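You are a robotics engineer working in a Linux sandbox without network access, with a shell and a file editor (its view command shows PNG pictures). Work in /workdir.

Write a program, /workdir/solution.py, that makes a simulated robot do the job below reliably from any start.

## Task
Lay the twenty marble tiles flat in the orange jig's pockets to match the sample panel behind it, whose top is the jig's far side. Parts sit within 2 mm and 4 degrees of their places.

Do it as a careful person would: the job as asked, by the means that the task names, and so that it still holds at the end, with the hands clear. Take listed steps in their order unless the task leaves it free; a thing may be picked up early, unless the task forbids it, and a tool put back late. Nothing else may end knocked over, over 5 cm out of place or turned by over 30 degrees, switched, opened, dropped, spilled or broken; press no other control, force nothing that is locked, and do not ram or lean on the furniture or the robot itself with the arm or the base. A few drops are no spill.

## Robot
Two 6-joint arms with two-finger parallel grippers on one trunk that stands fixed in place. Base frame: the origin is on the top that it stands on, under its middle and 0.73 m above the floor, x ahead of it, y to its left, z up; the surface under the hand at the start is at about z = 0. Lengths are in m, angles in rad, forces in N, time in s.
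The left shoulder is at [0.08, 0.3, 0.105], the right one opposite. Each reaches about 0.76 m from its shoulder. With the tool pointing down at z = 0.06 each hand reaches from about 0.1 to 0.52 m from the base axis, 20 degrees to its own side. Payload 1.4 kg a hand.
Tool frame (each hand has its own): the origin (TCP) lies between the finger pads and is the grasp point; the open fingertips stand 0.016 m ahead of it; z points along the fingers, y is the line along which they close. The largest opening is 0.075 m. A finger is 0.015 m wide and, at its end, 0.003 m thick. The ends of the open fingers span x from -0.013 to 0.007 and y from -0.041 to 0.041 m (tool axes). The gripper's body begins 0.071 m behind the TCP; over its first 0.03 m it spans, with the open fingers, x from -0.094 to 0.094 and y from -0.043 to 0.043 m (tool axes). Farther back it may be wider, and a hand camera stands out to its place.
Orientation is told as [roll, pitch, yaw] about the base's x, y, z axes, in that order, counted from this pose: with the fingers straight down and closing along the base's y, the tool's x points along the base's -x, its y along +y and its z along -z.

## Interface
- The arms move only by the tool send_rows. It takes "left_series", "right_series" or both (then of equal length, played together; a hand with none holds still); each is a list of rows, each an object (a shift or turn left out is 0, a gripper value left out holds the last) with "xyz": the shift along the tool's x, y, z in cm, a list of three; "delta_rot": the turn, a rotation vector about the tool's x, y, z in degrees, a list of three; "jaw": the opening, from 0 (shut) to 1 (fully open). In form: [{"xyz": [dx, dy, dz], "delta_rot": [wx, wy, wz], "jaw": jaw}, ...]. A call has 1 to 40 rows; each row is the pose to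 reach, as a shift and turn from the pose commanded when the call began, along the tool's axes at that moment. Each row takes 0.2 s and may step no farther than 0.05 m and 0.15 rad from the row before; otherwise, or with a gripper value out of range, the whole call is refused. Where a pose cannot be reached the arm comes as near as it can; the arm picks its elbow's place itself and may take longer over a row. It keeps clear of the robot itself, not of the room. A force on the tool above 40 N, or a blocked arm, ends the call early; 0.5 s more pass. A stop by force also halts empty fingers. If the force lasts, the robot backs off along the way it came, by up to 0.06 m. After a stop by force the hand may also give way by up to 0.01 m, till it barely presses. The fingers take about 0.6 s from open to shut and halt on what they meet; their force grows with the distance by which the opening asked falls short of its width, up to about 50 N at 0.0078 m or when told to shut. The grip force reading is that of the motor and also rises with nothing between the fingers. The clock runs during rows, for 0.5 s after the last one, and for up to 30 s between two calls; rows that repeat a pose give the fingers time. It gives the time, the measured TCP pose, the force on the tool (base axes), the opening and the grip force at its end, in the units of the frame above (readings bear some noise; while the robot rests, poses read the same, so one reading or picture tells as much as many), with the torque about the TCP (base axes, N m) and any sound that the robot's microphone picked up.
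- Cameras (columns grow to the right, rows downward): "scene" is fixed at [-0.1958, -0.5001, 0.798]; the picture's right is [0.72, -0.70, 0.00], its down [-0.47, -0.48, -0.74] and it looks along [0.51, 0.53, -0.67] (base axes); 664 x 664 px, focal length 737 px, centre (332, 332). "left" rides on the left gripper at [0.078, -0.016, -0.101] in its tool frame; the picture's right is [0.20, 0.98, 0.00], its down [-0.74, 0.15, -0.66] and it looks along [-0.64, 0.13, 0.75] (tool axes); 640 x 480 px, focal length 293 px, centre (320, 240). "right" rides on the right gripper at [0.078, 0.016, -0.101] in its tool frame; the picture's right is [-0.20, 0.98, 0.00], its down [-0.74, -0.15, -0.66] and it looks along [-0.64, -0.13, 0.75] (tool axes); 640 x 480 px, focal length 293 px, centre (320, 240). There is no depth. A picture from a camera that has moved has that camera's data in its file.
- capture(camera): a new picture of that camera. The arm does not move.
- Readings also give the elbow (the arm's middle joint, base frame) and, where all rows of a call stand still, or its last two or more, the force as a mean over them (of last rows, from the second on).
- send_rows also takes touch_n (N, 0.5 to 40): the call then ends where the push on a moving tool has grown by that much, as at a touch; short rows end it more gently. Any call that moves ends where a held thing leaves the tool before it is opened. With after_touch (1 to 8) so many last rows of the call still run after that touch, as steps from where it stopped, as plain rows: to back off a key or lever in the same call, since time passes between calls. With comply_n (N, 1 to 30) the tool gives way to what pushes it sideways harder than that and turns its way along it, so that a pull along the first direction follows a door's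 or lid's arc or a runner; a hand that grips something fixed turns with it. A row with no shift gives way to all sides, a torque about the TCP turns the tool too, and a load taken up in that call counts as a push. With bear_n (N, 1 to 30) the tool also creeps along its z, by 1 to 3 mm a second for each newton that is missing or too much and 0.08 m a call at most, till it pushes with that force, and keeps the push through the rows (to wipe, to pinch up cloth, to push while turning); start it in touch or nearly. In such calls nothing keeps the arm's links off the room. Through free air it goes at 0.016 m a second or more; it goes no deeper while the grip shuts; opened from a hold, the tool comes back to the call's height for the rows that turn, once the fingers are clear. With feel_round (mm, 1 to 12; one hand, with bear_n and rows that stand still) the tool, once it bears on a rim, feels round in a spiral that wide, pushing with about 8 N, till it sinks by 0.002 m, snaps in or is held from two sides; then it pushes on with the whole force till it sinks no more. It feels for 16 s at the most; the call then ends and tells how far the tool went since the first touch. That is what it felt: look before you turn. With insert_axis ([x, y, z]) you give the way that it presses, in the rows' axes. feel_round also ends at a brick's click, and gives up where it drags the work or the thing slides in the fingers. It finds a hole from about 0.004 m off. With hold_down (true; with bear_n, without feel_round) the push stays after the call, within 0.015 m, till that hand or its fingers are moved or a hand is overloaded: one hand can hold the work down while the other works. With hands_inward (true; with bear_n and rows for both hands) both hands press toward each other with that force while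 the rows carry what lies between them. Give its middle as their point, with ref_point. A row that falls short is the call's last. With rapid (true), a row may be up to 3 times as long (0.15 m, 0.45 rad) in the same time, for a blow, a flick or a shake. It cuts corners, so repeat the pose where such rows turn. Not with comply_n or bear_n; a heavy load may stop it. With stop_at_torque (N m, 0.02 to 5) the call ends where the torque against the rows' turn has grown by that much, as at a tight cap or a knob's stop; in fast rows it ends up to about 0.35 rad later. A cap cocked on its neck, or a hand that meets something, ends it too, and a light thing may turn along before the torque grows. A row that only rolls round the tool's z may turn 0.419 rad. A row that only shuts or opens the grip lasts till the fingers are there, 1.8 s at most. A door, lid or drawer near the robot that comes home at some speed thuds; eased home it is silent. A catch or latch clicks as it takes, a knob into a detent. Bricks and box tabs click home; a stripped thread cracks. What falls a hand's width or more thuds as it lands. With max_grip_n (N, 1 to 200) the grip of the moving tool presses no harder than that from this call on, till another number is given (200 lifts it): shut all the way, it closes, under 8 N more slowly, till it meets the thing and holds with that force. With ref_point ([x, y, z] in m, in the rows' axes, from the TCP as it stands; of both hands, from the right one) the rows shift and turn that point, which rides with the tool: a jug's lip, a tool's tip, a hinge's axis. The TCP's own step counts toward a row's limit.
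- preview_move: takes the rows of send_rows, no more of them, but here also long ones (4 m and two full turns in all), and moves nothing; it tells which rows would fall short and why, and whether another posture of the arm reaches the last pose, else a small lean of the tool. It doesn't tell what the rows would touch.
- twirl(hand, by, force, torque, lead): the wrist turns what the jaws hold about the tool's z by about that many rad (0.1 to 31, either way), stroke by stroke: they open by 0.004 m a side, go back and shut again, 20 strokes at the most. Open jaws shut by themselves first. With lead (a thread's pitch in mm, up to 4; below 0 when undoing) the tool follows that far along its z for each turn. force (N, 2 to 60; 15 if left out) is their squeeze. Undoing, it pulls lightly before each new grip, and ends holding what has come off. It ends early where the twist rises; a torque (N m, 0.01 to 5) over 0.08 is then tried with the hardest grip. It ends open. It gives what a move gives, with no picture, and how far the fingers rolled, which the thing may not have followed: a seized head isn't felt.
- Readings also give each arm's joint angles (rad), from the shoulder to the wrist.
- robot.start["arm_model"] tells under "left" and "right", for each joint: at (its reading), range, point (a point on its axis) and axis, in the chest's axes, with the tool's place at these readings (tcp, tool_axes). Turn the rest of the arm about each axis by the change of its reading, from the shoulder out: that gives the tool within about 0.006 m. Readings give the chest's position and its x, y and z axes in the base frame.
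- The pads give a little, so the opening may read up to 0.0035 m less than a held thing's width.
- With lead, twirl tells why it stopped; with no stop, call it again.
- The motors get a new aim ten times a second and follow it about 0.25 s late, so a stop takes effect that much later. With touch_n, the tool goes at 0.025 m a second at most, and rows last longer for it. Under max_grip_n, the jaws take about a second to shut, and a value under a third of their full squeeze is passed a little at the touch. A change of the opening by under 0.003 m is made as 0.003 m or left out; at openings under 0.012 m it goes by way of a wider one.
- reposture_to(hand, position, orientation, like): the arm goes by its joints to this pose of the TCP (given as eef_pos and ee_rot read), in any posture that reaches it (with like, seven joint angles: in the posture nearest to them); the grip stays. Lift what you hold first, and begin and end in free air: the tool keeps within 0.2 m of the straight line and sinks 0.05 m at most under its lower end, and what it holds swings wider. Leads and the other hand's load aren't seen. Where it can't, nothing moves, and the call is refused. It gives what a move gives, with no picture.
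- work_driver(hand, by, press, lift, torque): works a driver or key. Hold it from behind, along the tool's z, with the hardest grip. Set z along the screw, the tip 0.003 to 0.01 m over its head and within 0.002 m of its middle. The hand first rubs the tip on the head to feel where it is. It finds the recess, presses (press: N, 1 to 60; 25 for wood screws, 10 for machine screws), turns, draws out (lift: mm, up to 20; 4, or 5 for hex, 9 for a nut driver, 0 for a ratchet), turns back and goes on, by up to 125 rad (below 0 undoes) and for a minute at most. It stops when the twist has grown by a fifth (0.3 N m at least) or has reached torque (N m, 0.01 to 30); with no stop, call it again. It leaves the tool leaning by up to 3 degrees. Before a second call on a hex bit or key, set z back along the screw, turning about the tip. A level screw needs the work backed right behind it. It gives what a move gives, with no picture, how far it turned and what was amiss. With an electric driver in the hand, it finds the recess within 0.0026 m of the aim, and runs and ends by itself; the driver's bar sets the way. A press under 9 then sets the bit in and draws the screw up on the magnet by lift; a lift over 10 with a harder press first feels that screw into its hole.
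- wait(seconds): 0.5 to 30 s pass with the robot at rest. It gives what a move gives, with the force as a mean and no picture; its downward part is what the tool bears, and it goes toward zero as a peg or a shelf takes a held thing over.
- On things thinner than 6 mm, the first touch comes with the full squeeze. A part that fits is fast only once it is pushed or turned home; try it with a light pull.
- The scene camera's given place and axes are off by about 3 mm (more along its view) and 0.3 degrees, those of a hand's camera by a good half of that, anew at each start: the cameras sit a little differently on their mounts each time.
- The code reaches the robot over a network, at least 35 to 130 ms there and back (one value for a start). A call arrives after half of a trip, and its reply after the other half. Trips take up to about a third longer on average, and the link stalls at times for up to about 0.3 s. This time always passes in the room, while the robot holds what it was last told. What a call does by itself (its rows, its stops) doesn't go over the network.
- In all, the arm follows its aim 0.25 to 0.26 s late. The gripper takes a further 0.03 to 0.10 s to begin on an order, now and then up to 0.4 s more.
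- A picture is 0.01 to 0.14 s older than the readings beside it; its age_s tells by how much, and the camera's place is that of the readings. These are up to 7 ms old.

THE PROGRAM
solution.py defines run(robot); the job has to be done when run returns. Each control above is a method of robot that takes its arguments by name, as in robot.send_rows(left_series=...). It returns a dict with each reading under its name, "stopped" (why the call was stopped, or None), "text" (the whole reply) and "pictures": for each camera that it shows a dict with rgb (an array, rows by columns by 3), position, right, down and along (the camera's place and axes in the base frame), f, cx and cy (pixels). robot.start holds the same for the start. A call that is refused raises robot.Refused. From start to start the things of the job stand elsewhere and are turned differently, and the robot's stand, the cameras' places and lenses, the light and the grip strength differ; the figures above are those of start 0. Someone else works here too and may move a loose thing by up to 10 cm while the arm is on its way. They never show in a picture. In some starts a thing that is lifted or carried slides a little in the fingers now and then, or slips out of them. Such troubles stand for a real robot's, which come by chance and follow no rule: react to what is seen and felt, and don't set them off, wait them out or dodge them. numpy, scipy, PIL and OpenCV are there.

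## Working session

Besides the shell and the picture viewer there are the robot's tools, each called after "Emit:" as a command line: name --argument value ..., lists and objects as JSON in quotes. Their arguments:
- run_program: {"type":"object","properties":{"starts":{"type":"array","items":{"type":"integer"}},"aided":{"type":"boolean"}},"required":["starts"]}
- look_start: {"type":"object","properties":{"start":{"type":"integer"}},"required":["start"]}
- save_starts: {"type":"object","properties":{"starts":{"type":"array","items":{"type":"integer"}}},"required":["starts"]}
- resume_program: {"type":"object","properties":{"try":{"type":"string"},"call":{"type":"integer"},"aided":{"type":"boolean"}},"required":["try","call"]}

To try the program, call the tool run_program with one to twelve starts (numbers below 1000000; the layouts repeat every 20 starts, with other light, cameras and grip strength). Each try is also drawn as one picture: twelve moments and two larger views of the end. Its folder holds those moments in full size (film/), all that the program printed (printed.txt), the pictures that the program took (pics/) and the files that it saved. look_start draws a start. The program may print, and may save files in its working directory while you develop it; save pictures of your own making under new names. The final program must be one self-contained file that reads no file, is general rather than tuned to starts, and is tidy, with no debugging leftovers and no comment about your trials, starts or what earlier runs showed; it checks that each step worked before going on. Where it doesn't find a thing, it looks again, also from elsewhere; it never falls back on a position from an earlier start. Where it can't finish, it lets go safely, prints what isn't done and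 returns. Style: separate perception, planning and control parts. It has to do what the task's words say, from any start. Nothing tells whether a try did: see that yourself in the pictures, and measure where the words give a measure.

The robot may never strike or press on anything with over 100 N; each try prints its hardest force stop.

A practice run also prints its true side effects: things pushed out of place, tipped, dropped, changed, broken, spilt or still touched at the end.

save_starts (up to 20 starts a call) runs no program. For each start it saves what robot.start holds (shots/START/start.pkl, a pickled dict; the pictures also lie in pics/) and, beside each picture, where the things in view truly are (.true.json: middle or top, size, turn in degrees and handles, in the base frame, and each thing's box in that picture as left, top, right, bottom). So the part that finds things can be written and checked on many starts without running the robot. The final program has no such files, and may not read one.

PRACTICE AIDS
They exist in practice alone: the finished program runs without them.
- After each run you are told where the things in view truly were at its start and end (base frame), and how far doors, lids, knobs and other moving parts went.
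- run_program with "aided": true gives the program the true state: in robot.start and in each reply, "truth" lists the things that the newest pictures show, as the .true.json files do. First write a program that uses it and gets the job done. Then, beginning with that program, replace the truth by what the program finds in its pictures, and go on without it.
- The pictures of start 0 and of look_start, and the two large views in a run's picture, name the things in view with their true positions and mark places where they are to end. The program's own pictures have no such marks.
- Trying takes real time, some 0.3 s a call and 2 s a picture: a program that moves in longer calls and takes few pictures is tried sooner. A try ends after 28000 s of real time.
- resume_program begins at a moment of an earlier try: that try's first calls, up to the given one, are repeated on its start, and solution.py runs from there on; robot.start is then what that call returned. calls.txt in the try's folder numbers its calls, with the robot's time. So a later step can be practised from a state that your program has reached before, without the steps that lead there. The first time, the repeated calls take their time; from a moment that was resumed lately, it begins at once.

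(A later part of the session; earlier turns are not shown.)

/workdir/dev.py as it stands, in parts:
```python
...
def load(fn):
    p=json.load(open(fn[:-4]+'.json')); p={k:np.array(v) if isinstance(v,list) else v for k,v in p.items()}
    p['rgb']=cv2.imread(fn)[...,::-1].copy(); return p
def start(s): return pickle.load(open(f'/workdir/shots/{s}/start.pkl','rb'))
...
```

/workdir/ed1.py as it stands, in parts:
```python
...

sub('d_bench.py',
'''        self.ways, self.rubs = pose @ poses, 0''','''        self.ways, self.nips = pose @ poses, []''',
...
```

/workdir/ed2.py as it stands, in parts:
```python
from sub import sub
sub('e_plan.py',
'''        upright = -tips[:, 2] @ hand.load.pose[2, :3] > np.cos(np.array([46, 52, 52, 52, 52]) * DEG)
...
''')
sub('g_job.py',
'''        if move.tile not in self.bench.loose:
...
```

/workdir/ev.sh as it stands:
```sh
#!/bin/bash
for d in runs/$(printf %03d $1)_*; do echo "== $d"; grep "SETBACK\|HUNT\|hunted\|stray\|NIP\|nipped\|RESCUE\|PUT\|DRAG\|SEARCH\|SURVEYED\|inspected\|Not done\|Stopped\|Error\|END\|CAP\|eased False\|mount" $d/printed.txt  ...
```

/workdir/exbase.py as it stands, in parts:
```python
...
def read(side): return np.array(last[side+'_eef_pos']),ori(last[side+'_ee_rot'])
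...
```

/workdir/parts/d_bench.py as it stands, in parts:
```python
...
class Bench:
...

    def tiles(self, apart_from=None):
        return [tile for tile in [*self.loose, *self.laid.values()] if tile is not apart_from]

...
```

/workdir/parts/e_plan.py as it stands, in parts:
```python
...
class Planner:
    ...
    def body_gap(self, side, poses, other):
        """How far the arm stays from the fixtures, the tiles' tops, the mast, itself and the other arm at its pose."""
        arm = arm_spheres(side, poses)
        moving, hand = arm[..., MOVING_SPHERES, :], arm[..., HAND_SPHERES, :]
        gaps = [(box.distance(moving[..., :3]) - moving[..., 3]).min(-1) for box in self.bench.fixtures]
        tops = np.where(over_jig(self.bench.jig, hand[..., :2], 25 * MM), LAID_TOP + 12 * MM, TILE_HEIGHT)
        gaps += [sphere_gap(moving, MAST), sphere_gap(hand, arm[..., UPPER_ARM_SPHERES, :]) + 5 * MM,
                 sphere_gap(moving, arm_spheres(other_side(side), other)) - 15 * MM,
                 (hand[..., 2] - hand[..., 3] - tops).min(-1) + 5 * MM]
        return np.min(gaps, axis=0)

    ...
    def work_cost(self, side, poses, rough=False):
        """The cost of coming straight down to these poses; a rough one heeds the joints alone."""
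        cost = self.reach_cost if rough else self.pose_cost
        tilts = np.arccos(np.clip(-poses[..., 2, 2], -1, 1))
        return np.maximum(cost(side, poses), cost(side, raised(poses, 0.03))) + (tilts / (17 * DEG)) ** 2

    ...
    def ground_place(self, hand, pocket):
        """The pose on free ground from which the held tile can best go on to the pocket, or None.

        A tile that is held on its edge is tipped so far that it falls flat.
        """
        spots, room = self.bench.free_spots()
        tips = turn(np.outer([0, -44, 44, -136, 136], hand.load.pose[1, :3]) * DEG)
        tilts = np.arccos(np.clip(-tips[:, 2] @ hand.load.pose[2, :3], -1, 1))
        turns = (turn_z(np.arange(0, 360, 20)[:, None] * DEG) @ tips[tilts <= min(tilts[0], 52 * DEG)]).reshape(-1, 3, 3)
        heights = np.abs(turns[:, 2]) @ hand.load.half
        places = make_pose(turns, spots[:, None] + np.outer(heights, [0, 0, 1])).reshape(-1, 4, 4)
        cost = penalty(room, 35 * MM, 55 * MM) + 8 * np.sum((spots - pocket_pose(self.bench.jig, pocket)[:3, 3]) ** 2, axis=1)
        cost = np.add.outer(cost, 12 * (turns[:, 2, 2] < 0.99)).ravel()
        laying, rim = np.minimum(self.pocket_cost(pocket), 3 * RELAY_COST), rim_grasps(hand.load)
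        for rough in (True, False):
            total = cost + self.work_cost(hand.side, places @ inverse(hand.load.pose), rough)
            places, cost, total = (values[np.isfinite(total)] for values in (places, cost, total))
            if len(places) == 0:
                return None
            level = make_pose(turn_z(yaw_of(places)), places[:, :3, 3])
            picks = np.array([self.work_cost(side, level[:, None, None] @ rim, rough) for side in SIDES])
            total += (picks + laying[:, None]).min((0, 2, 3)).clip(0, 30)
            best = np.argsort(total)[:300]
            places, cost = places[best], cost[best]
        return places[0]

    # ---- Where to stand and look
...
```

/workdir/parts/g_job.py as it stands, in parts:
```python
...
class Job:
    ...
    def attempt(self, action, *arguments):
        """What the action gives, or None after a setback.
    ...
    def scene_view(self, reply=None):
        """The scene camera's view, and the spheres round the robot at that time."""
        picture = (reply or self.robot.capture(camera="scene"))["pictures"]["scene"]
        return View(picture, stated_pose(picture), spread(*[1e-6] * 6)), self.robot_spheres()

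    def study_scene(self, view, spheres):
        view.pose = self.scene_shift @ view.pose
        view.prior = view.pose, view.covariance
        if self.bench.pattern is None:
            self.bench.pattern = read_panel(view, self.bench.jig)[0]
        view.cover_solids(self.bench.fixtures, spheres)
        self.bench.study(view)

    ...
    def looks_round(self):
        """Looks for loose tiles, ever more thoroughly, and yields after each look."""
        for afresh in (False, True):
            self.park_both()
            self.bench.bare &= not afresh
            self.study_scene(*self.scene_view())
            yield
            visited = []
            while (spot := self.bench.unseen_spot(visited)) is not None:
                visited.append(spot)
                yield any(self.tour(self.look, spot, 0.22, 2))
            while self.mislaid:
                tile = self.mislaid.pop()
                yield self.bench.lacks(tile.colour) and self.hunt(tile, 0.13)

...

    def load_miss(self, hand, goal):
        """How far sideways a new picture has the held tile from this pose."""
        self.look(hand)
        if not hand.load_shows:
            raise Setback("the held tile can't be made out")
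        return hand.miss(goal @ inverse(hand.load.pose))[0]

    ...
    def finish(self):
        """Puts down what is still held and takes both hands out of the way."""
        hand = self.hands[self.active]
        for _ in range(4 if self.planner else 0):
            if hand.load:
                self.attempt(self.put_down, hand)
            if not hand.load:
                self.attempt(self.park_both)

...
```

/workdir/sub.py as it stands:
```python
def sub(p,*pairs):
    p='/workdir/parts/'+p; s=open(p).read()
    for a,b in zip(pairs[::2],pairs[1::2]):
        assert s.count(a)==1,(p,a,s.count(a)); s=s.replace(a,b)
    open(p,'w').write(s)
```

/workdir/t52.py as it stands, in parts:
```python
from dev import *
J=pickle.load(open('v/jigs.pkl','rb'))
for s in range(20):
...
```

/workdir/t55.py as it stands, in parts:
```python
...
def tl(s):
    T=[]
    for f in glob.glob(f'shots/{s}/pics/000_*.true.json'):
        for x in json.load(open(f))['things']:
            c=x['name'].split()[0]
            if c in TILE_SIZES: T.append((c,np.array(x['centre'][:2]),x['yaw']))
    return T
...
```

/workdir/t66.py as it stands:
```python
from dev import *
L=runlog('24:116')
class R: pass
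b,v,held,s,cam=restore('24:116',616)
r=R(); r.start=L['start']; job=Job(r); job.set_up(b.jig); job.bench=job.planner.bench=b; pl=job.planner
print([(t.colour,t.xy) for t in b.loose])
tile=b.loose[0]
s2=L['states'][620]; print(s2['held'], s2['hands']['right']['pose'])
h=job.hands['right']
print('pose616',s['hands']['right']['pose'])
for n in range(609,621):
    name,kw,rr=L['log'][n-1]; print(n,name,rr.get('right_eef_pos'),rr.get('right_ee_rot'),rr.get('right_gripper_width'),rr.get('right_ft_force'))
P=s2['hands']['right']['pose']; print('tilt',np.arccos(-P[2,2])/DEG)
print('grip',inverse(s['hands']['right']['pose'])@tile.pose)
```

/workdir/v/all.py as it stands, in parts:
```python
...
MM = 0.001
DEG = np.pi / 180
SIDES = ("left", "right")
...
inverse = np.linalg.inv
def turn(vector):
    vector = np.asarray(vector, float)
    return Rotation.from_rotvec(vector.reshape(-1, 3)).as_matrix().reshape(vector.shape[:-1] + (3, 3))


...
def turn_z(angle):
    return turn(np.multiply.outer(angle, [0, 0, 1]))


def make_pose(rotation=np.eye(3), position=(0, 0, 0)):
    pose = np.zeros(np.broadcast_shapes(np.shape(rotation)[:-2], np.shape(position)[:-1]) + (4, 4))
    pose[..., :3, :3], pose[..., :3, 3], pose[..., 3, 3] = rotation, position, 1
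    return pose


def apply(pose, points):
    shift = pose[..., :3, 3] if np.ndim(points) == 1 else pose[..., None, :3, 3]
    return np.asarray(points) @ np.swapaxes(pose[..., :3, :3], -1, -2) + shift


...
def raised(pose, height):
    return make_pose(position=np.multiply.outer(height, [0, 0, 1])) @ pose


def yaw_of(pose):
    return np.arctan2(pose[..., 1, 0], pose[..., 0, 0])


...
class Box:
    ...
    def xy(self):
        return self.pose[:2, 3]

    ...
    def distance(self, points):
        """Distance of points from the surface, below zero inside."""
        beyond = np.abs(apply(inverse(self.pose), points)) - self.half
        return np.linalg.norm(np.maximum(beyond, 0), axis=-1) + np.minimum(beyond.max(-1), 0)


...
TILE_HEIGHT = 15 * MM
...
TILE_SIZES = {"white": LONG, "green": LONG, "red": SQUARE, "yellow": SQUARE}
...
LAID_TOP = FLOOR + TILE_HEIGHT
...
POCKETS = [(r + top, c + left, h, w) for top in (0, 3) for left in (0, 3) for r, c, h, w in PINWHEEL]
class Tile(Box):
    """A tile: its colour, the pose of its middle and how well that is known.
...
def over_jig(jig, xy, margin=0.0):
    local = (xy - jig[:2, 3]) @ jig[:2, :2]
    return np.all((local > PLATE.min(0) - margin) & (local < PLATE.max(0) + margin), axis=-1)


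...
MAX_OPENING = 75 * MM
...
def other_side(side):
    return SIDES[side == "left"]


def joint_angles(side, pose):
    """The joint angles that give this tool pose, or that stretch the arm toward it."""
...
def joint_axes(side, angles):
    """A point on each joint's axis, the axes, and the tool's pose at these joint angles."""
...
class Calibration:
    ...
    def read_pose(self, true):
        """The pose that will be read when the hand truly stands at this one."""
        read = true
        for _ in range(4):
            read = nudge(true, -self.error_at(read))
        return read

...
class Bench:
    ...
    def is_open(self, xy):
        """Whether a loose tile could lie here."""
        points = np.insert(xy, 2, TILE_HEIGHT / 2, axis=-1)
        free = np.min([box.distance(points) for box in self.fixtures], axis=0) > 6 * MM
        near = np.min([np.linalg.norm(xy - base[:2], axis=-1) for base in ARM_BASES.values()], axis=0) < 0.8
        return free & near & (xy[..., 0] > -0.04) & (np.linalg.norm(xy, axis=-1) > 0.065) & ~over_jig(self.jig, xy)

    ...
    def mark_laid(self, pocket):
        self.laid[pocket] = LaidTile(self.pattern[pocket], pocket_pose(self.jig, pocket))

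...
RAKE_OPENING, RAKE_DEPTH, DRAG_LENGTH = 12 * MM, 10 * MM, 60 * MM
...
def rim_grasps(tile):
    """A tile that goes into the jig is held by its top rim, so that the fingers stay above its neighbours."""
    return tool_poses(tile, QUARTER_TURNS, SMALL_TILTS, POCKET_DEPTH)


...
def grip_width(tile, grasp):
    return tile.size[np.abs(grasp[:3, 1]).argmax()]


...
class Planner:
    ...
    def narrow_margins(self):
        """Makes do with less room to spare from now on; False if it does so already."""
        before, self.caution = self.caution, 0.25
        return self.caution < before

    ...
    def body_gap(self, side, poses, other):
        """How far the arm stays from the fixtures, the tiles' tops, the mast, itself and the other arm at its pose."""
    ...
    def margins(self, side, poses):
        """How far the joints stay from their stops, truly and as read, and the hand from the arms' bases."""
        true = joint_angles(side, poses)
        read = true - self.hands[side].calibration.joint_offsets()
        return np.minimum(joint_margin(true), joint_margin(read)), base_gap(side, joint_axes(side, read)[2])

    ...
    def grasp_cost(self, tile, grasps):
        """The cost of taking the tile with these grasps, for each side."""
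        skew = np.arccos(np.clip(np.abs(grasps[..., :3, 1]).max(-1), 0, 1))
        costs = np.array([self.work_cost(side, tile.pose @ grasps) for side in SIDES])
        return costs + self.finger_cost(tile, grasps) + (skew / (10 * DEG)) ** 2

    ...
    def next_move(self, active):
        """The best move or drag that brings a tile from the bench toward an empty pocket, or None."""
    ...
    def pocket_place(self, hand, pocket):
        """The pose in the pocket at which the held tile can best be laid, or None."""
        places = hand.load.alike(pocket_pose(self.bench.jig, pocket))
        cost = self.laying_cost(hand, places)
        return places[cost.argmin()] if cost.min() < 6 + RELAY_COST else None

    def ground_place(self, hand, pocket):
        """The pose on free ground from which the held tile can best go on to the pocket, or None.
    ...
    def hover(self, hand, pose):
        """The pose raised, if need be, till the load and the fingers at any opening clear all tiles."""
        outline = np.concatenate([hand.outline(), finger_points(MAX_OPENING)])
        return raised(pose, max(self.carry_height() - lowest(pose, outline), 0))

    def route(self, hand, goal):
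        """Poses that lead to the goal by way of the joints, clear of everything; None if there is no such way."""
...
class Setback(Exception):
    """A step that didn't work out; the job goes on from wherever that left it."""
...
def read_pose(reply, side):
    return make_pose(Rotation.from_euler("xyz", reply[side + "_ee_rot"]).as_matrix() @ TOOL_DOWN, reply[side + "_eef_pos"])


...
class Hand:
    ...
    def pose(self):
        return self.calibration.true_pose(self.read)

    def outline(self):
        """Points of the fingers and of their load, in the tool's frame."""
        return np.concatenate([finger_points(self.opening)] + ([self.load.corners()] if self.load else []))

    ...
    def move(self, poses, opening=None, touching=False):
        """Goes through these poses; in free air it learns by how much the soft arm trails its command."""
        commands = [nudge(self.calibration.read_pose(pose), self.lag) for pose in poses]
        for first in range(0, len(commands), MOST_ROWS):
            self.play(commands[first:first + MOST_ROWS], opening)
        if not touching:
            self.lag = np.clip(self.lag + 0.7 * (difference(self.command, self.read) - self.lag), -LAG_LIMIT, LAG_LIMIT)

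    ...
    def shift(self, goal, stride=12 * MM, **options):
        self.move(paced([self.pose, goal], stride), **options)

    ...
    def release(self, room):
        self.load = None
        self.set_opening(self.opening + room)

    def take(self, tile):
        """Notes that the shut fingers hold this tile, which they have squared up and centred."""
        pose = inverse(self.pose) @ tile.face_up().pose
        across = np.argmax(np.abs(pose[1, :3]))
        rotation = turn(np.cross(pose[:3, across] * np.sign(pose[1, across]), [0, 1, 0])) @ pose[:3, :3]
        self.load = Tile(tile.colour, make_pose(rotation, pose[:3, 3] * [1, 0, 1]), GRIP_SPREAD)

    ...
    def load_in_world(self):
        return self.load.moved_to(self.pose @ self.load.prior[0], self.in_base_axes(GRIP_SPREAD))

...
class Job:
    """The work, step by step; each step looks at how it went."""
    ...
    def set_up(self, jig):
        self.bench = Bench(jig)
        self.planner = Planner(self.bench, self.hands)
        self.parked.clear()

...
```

```bash
cd /workdir && cat >> t66.py <<'E'
b.bare=b.open.copy(); b.loose=[]
P=s['hands']['right']['pose']
for dz in (0,-1,-2,-3):
    h.read=raised(P,dz*MM); h.calibration.read=h.read; h.calibration.PLAY=0
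    h.take(tile); h.opening=0.0265
    print(dz,h.load.pose.round(3))
    tips = turn(np.outer([0, -44, 44, -136, 136], h.load.pose[1, :3]) * DEG)
    print(np.arccos(np.clip(-tips[:, 2] @ h.load.pose[2, :3], -1, 1))/DEG)
    p=pl.ground_place(h,POCKETS[9]); print(p)
E
python t66.py | tail -42
```

```text
611 capture None None None None
612 send_rows [0.6614, -0.1221, 0.0476] [0.025, -0.854, 0.415] 0.0422 [-4.1, -0.4, -1.6]
613 send_rows [0.6627, -0.1252, 0.0453] [0.024, -0.855, 0.414] 0.0422 [1.0, -0.1, -0.8]
614 send_rows [0.663, -0.1233, 0.0319] [0.025, -0.85, 0.422] 0.0422 [-0.2, 0.0, -0.4]
615 send_rows [0.6623, -0.1226, 0.0282] [0.021, -0.844, 0.424] 0.0422 [-1.2, 0.0, -0.5]
616 capture None None None None
617 send_rows [0.6637, -0.1226, 0.0294] [0.021, -0.853, 0.422] 0.0422 [1.0, 0.0, 1.1]
618 send_rows [0.6649, -0.1211, 0.027] [0.018, -0.859, 0.424] 0.0265 [1.8, -0.1, -0.2]
619 send_rows [0.6628, -0.1205, 0.0554] [0.021, -0.845, 0.424] 0.0265 [3.9, 1.3, -0.7]
620 capture None None None None
tilt 44.693537872727724
grip [[-0.7  -0.13 -0.7  -0.  ]
 [-0.18  0.98 -0.    0.  ]
 [ 0.69  0.12 -0.71  0.02]
 [ 0.    0.    0.    1.  ]]
0 [[-0.71 -0.   -0.7  -0.  ]
 [-0.    1.   -0.    0.  ]
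 [ 0.7   0.   -0.71  0.01]
 [ 0.    0.    0.    1.  ]]
[ 44.66  88.66   0.66 179.34  91.34]
[[-0.17 -0.98  0.    0.38]
 [ 0.98 -0.17  0.   -0.11]
 [ 0.    0.    1.    0.01]
 [ 0.    0.    0.    1.  ]]
-1 [[-0.71 -0.   -0.7  -0.  ]
 [-0.    1.   -0.    0.  ]
 [ 0.7   0.   -0.71  0.01]
 [ 0.    0.    0.    1.  ]]
[ 44.66  88.66   0.66 179.34  91.34]
None
-2 [[-0.71 -0.   -0.7  -0.  ]
 [-0.    1.   -0.    0.  ]
 [ 0.7   0.   -0.71  0.01]
 [ 0.    0.    0.    1.  ]]
[ 44.66  88.66   0.66 179.34  91.34]
None
-3 [[-0.71 -0.   -0.7  -0.  ]
 [-0.    1.   -0.    0.  ]
 [ 0.7   0.   -0.71  0.01]
 [ 0.    0.    0.    1.  ]]
[ 44.66  88.66   0.66 179.34  91.34]
None
```

```bash
cd /workdir && python - <<'E'
from sub import sub
sub('d_bench.py',
'''    def tiles(self, apart_from=None):
''','''    def headroom(self, xy):
        """How high the gripper's body has to stay at these places."""
        loose = np.reshape([tile.xy for tile in self.loose], (-1, 2))
        over_tile = np.any(np.linalg.norm(xy[..., None, :] - loose, axis=-1) < 55 * MM, axis=-1)
        return np.select([over_jig(self.jig, xy, 25 * MM), over_tile], [LAID_TOP + 12 * MM, TILE_HEIGHT + 5 * MM], 11 * MM)

    def tiles(self, apart_from=None):
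''')
sub('e_plan.py',
"""        tops = np.where(over_jig(self.bench.jig, hand[..., :2], 25 * MM), LAID_TOP + 12 * MM, TILE_HEIGHT)
""","",
"""(hand[..., 2] - hand[..., 3] - tops).min(-1) + 5 * MM]""",
"""(hand[..., 2] - hand[..., 3] - self.bench.headroom(hand[..., :2])).min(-1) + 5 * MM]""",
"""        for rough in (True, False):
            total = cost + self.work_cost(hand.side, places @ inverse(hand.load.pose), rough)
            places, cost, total = (values[np.isfinite(total)] for values in (places, cost, total))
            if len(places) == 0:
                return None
            level = make_pose(turn_z(yaw_of(places)), places[:, :3, 3])
            picks = np.array([self.work_cost(side, level[:, None, None] @ rim, rough) for side in SIDES])
            total += (picks + laying[:, None]).min((0, 2, 3)).clip(0, 30)
            best = np.argsort(total)[:300]
            places, cost = places[best], cost[best]
        return places[0]
""","""
        def ranked(chosen, rough):
            total = cost[chosen] + self.work_cost(hand.side, places[chosen] @ inverse(hand.load.pose), rough)
            chosen, total = chosen[np.isfinite(total)], total[np.isfinite(total)]
            level = make_pose(turn_z(yaw_of(places[chosen])), places[chosen, :3, 3])
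            picks = np.array([self.work_cost(side, level[:, None, None] @ rim, rough) for side in SIDES])
            return chosen[np.argsort(total + (picks + laying[:, None]).min((0, 2, 3)).clip(0, 30))]

        order = ranked(np.arange(len(places)), rough=True)
        batches = (ranked(order[first:first + 300], rough=False) for first in range(0, len(order), 300))
        return next((places[batch[0]] for batch in batches if len(batch)), None)
""")
E
python t66.py | tail -42 | grep -v "^ \[" ; python - <<'E'
import numpy as np, scipy
from scipy.spatial.transform import Rotation
print(scipy.__version__)
try: print(Rotation.from_rotvec(np.zeros((0,3))).as_matrix().shape)
except Exception as e: print('err',e)
E
```

```text
620 capture None None None None
tilt 44.693537872727724
grip [[-0.7  -0.13 -0.7  -0.  ]
0 [[-0.71 -0.   -0.7  -0.  ]
[ 44.66  88.66   0.66 179.34  91.34]
[[-0.17 -0.98  0.    0.38]
-1 [[-0.71 -0.   -0.7  -0.  ]
[ 44.66  88.66   0.66 179.34  91.34]
[[ 1.    0.    0.    0.38]
-2 [[-0.71 -0.   -0.7  -0.  ]
[ 44.66  88.66   0.66 179.34  91.34]
[[ 0.77 -0.64  0.    0.38]
-3 [[-0.71 -0.   -0.7  -0.  ]
[ 44.66  88.66   0.66 179.34  91.34]
[[ 1.    0.    0.    0.38]
1.16.1
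(0, 3, 3)
```

```bash
cd /workdir && python - <<'E'
from sub import sub
sub('g_job.py',
"""            self.study_scene(*self.scene_view())
            raise Setback("there is no room to put a tile down")
""","""            self.study_scene(*self.scene_view())
            place = self.planner.ground_place(hand, self.move.pocket)
        if place is None:
            self.let_go(hand)
            raise Setback("there is no good place to put a tile down")
""",
"""    def load_miss(self, hand, goal):
""",'''    def let_go(self, hand):
        """Sets the held tile down on whatever is under it."""
        corners = apply(hand.pose, hand.load.corners())
        below = LAID_TOP if over_jig(self.bench.jig, corners[:, :2]).any() else 0
        hand.shift(raised(hand.pose, below - corners[:, 2].min()), 4 * MM, touching=True)
        self.fallen.append(hand.load_in_world())
        hand.release(10 * MM)

    def load_miss(self, hand, goal):
''',
"""        for _ in range(4 if self.planner else 0):
            if hand.load:
                self.attempt(self.put_down, hand)
""","""        for release in (self.put_down, self.put_down, self.let_go, self.let_go) if self.planner else ():
            if hand.load:
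                self.attempt(release, hand)
""")
E
cat >> t66.py <<'E'
print('empty cases')
b.bare[:]=False; print(pl.ground_place(h,POCKETS[9]))
b.bare=b.open.copy(); h.load.pose[:3,3]=[0,0,-0.2]; t0=time.time(); print(pl.ground_place(h,POCKETS[9]),time.time()-t0)
b.bare=b.open.copy(); h.load.pose[:3,3]=[0,0,-0.06]; t0=time.time(); print(pl.ground_place(h,POCKETS[9]),time.time()-t0)
b.bare=b.open.copy(); h.load.pose[:3,3]=[0,0,2]; t0=time.time(); print(pl.ground_place(h,POCKETS[9]),time.time()-t0)
E
python t66.py | tail -12; ./ev.sh 24 | grep -v "no room to put\|mount" | cut -c1-200 | sed -n '48,100p'
```

```text
[[ 1.    0.    0.    0.38]
 [ 0.    1.    0.   -0.11]
 [ 0.    0.    1.    0.01]
 [ 0.    0.    0.    1.  ]]
empty cases
None
None 7.787087678909302
[[ 0.72 -0.    0.69  0.38]
 [-0.    1.    0.   -0.11]
 [-0.69 -0.    0.72  0.01]
 [ 0.    0.    0.    1.  ]] 6.817142486572266
None 0.29821062088012695
[113 237s]   eased False [-0.0, -0.7, 6.3, -0.3, -0.5, -0.2]
[162 299s] NIP [] white [57, 27, 15] [0.423, 0.082, 0.016] yaw 90 tilt 0 -5.1 [-0.4, -2.8, 2.6, -5.4, -0.0, 0.0]
[173 314s]   nipped 1.4 [True] [0.4, 0.4, 0.0, 0.0, 0.0, 0.0]
[214 394s] NIP [] green [57, 27, 15] [0.273, 0.112, 0.016] yaw 90 tilt 0 -2.5 [-0.3, 0.4, 2.4, -0.0, 10.6, -0.0]
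[227 410s]   nipped 0.7 [False] [0.4, 0.0, 0.0, 0.0, 0.0, 0.0]
[242 433s] SETBACK the fingers didn't get hold of a yellow tile
[435 736s] NIP [] green [57, 27, 15] [0.379, -0.023, 0.016] yaw 0 tilt 0 -3.2 [0.4, -0.3, 2.4, -10.6, -0.0, -0.0]
[445 750s]   nipped 2.3 [False] [0.4, 0.4, 0.0, 0.0, 0.0, 0.0]
[470 791s]   eased False [0.5, 2.9, 5.3, 1.0, -0.2, 0.2]
[559 925s] SETBACK there is no room to take a red tile this way
[592 998s]   inspected 8 5 6 9 4 6 6 5 9 4 6 6 9 9 5 6 8 7 6 5
[593 1003s] END cpu 142
== runs/024_start64
[12 32s] SURVEYED [0.33 0.15] 0.02 wwwwrggggyggggywwwwr 20
[334 573s] NIP [] white [57, 27, 15] [0.258, 0.117, 0.016] yaw 90 tilt 0 -5.0 [-0.8, -1.8, 2.6, -5.4, -0.0, 0.0]
[345 588s]   nipped 2.5 [True] [-0.4, 0.4, 0.0, 0.0, 0.0, 0.0]
[452 760s]   eased False [1.1, 2.1, 6.0, 0.6, -0.7, 0.2]
[463 777s]   eased False [-0.2, 0.9, 5.8, 0.5, -0.3, 0.1]
[473 792s]   eased False [0.7, 1.0, 5.5, -0.0, 0.1, -0.3]
[477 796s] NIP [] green [57, 27, 15] [0.363, 0.072, 0.016] yaw 0 tilt 0 -2.6 [-0.4, 2.0, 2.6, 11.5, 0.0, -0.0]
[491 820s]   nipped -1.9 [False] [-1.7, -1.7, 5.0, 0.0, 0.0, 0.0]
[583 970s] NIP [] white [57, 27, 15] [0.318, 0.087, 0.016] yaw 90 tilt 0 -4.1 [-2.0, 0.4, 2.6, -0.0, 11.5, -0.0]
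[596 994s]   nipped 1.4 [False] [0.4, 0.4, 0.0, 0.0, 0.0, 0.0]
[608 1019s] SETBACK the tile has slid too far in the fingers to be laid
[614 1036s] PUT yellow [27, 27, 15] [0.374, -0.011, 0.007] yaw -40 tilt 0
[650 1092s] DRAG left white [57, 27, 15] [0.143, 0.263, 0.007] yaw 88 tilt 0 [-0.06  0.    0.  ] tilt 35 tip [41.  7.]
[682 1160s]   inspected 7 7 8 5 3 4 6 12 5 6 5 7 7 5 5 5 9 4 6 7
[683 1165s] END cpu 152
== runs/024_start67
[12 26s] SURVEYED [0.3 0.1] -0.55 wwwwrggggyggggywwwwr 17
[378 616s]   eased False [0.1, 0.4, 4.6, 0.3, 0.1, 0.1]
[464 752s] SETBACK there is no room to take a yellow tile this way
[479 781s] PUT yellow [27, 27, 15] [0.137, 0.137, 0.008] yaw -100 tilt 0
[514 849s] PUT white [57, 27, 15] [0.338, 0.256, 0.008] yaw -160 tilt 0
[544 904s]   inspected 10 7 7 9 5 4 8 7 6 6 8 6 6 7 7 6 10 3 11 5
[545 910s] END cpu 138
```

```bash
cd /workdir && cat > t67.py <<'E'
# Monte Carlo: a single tile moved up to 10 cm from a start place; does the planner have a whole chain for it?
from dev import *
J=pickle.load(open('v/jigs.pkl','rb'))
class R: pass
PAT=dict(zip(POCKETS,[dict(w='white',g='green',r='red',y='yellow')[c] for c in 'wwwwrggggyggggywwwwr']))
rng=np.random.default_rng(int(sys.argv[1])); tend=time.time()+float(sys.argv[2])
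def tiles_of(s):
    T=[]
    for f in glob.glob(f'shots/{s}/pics/000_*.true.json'):
        for x in json.load(open(f))['things']:
            c=x['name'].split()[0]
            if c in TILE_SIZES and not any(np.linalg.norm(t.xy-x['centre'][:2])<.01 for t in T): T.append(Tile(c,make_pose(turn_z(x['yaw']*DEG),[*x['centre'][:2],.0075])))
    return T
jobs={}; N=0; easy=0
while time.time()<tend:
    s=int(rng.integers(20))
    if s not in jobs: r=R(); r.start=start(s); jobs[s]=(Job(r),tiles_of(s))
    job,T=jobs[s]; job.set_up(J[s]); b=job.bench; pl=job.planner; b.pattern=PAT; b.bare=b.open.copy()
    t=T[rng.integers(len(T))]; a=rng.uniform(0,2*np.pi); d=rng.uniform(.04,.1)
    t=Tile(t.colour,make_pose(turn_z(rng.uniform(0,np.pi)),t.pose[:3,3]+[d*np.cos(a),d*np.sin(a),0]))
    if not b.is_open(t.corners()[:,:2]).all(): continue
    N+=1; xy0=t.xy.copy(); yaw0=yaw_of(t.pose)
    for h in job.hands.values():
        h.calibration.PLAY=0; h.calibration.state[:6]=rng.normal(0,1,6)*[.015,.015,.02,.04,.03,.03]; h.load=None; h.opening=MAX_OPENING
    def put(h,p): h.calibration.read=h.read=h.calibration.read_pose(p); h.calibration.read=h.read=h.calibration.read_pose(p)
    for S,h in job.hands.items(): put(h,pl.parking[S])
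    ps=[p for p in POCKETS if PAT[p]==t.colour]; pk=ps[rng.integers(len(ps))]
    for p in POCKETS:
        if p!=pk: b.mark_laid(p)
    b.loose=[t]; out=[]; bad=False
    def go(h,goal,park=False):
        global bad
        o=job.hands[other_side(h.side)]
        if np.linalg.norm(o.pose[:3,3]-pl.parking[o.side][:3,3])>.01: go(o,pl.parking[o.side],True) if not park else 0
        g=goal if park else pl.hover(h,goal)
        if pl.route(h,g) is None: out.append('NOROUTE'); bad=True
        put(h,g)
    act='left'
    for i in range(6):
        m=pl.next_move(act)
        if m is None and pl.narrow_margins(): out.append('narrow'); m=pl.next_move(act)
        if m is None: out.append('NONE'); bad=True; break
        h=job.hands[m.side]; act=m.side
        if isinstance(m,Drag):
            out.append('drag'+act[0]); h.opening=RAKE_OPENING+14*MM; go(h,m.tile.pose@m.rake); m.tile.pose=m.tile.pose@make_pose(position=m.shift); put(h,pl.hover(h,m.tile.pose@m.rake)); continue
        h.opening=grip_width(m.tile,m.grasp); go(h,m.tile.pose@m.grasp)
        put(h,raised(m.tile.pose@m.grasp,rng.normal(0,1 if not m.by_rim else .5)*MM)); h.take(m.tile); put(h,pl.hover(h,h.pose)); b.loose.remove(m.tile); tilt=round(np.arccos(-m.grasp[2,2])/DEG)
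        p=pl.pocket_place(h,m.pocket) if m.by_rim else None
        if p is not None: out.append(f'lay{act[0]}{tilt}'); go(h,p@inverse(h.load.pose)); h.load=None; go(h,pl.parking[act],True); break
        p=pl.ground_place(h,m.pocket); out.append(f'relay{act[0]}{tilt}')
        if p is None: out.append('NOROOM'); bad=True; break
        if p[2,2]<.99: out.append('tipped')
        b.loose.append(Tile(m.tile.colour,make_pose(turn_z(yaw_of(p)),[*p[:2,3],.0075])))
        go(h,p@inverse(h.load.pose)); h.load=None
    else: bad=True; out.append('LOOP')
    if bad or len(out)>2: print('BAD' if bad else 'ok ',s,t.colour,xy0.round(3),'local',apply(inverse(b.jig),np.r_[xy0,0])[:2].round(3),round(yaw0/DEG),POCKETS.index(pk),' '.join(out),flush=True)
print('N',N)
E
(OMP_NUM_THREADS=1 python t67.py 1 500 > v/mc1.txt 2>&1 &) ; OMP_NUM_THREADS=1 python t67.py 2 500 > v/mc2.txt 2>&1; sleep 20; cat v/mc1.txt v/mc2.txt
```

```text
ok  19 yellow [ 0.64 -0.02] local [ 0.29 -0.16] 158 9 dragr relayr40 layl0
ok  1 green [0.12 0.25] local [-0.22  0.3 ] 105 11 narrow dragr layl0
BAD 3 yellow [ 0.2  -0.34] local [-0.14 -0.39] 123 9 relayr25 NOROUTE layr5
ok  6 yellow [ 0.67 -0.18] local [ 0.33 -0.23] 10 14 dragr dragr layr20
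ok  19 yellow [ 0.66 -0.01] local [ 0.31 -0.15] 8 14 dragr relayr40 layl0
ok  1 green [ 0.13 -0.32] local [-0.22 -0.27] 124 12 narrow dragl relayl40 layl0
N 583
ok  5 yellow [ 0.65 -0.21] local [ 0.3  -0.15] 21 9 dragr relayr30 layr0
ok  14 white [ 0.64 -0.23] local [ 0.3  -0.17] 144 1 dragr relayr25 layr5
ok  6 yellow [ 0.65 -0.09] local [ 0.31 -0.15] 78 9 dragr relayr30 layl5
N 531
```

```bash
cd /workdir && cat > t68.py <<'E'
src=open('t67.py').read()
src=src.replace("        if pl.route(h,g) is None: out.append('NOROUTE'); bad=True\n","""        if pl.route(h,g) is None:
            out.append('NOROUTE'+('park' if park else '')); bad=True
            side=h.side; st,en=joint_angles(side,h.pose),joint_angles(side,g); print('start',st,h.pose[:3,3],'end',en,g[:3,3])
            P=joint_axes(side,np.linspace(st,en,12))[2]; j,bs=pl.margins(side,P)
            print(' body',(pl.body_gap(side,P,o.pose)*1000).round(),'\\n base',(bs*1000).round(),'\\n joints',j,'\\n fix',[(k,(box.distance(apply(P,h.outline())).min(-1)*1000).round().min()) for k,box in enumerate(b.fixtures)])
""")
src=src.replace("    if not b.is_open(t.corners()[:,:2]).all(): continue\n","""    if not b.is_open(t.corners()[:,:2]).all(): continue
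    hard=pl.grasp_cost(t,rim_grasps(t)).min()>3
    if not hard: continue
""")
exec(src)
E
(OMP_NUM_THREADS=1 python t68.py 3 520 > v/mc1.txt 2>&1 &) ; OMP_NUM_THREADS=1 python t68.py 4 520 > v/mc2.txt 2>&1; sleep 25; cat v/mc1.txt v/mc2.txt | grep -v "^ok"; grep -c "^ok" v/mc1.txt v/mc2.txt
```

```text
N 65
BAD 16 green [0.13 0.28] local [-0.21  0.22] 120 12 narrow NONE
start [-1.22 -0.03  1.84  1.34  0.    0.  ] [ 0.14 -0.51  0.13] end [ 0.32  0.82  1.04  0.76 -0.33  1.07] [ 0.62 -0.21  0.07]
 body [ 70.  86.  97.  97.  96.  94.  91.  59.  20. -10. -24.  12.] 
 base [120. 131. 146. 165. 187. 211. 236. 263. 290. 317. 343. 367.] 
 joints [0.19 0.24 0.3  0.35 0.4  0.45 0.51 0.56 0.61 0.66 0.6  0.53] 
 fix [(0, np.float64(86.0)), (1, np.float64(120.0)), (2, np.float64(-50.0)), (3, np.float64(24.0)), (4, np.float64(688.0)), (5, np.float64(90.0)), (6, np.float64(603.0)), (7, np.float64(142.0))]
BAD 6 yellow [ 0.61 -0.19] local [ 0.27 -0.25] 29 14 dragr NOROUTE relayr25 layl0
N 62
v/mc1.txt:3
v/mc2.txt:5
```

```bash
cd /workdir && cat parts/[a-z]_*.py > solution.py && python -m pyflakes solution.py 2>&1 | head; python -c "import ast;ast.parse(open('/workdir/solution.py').read())"
```

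```text
python3.13: No module named pyflakes
```

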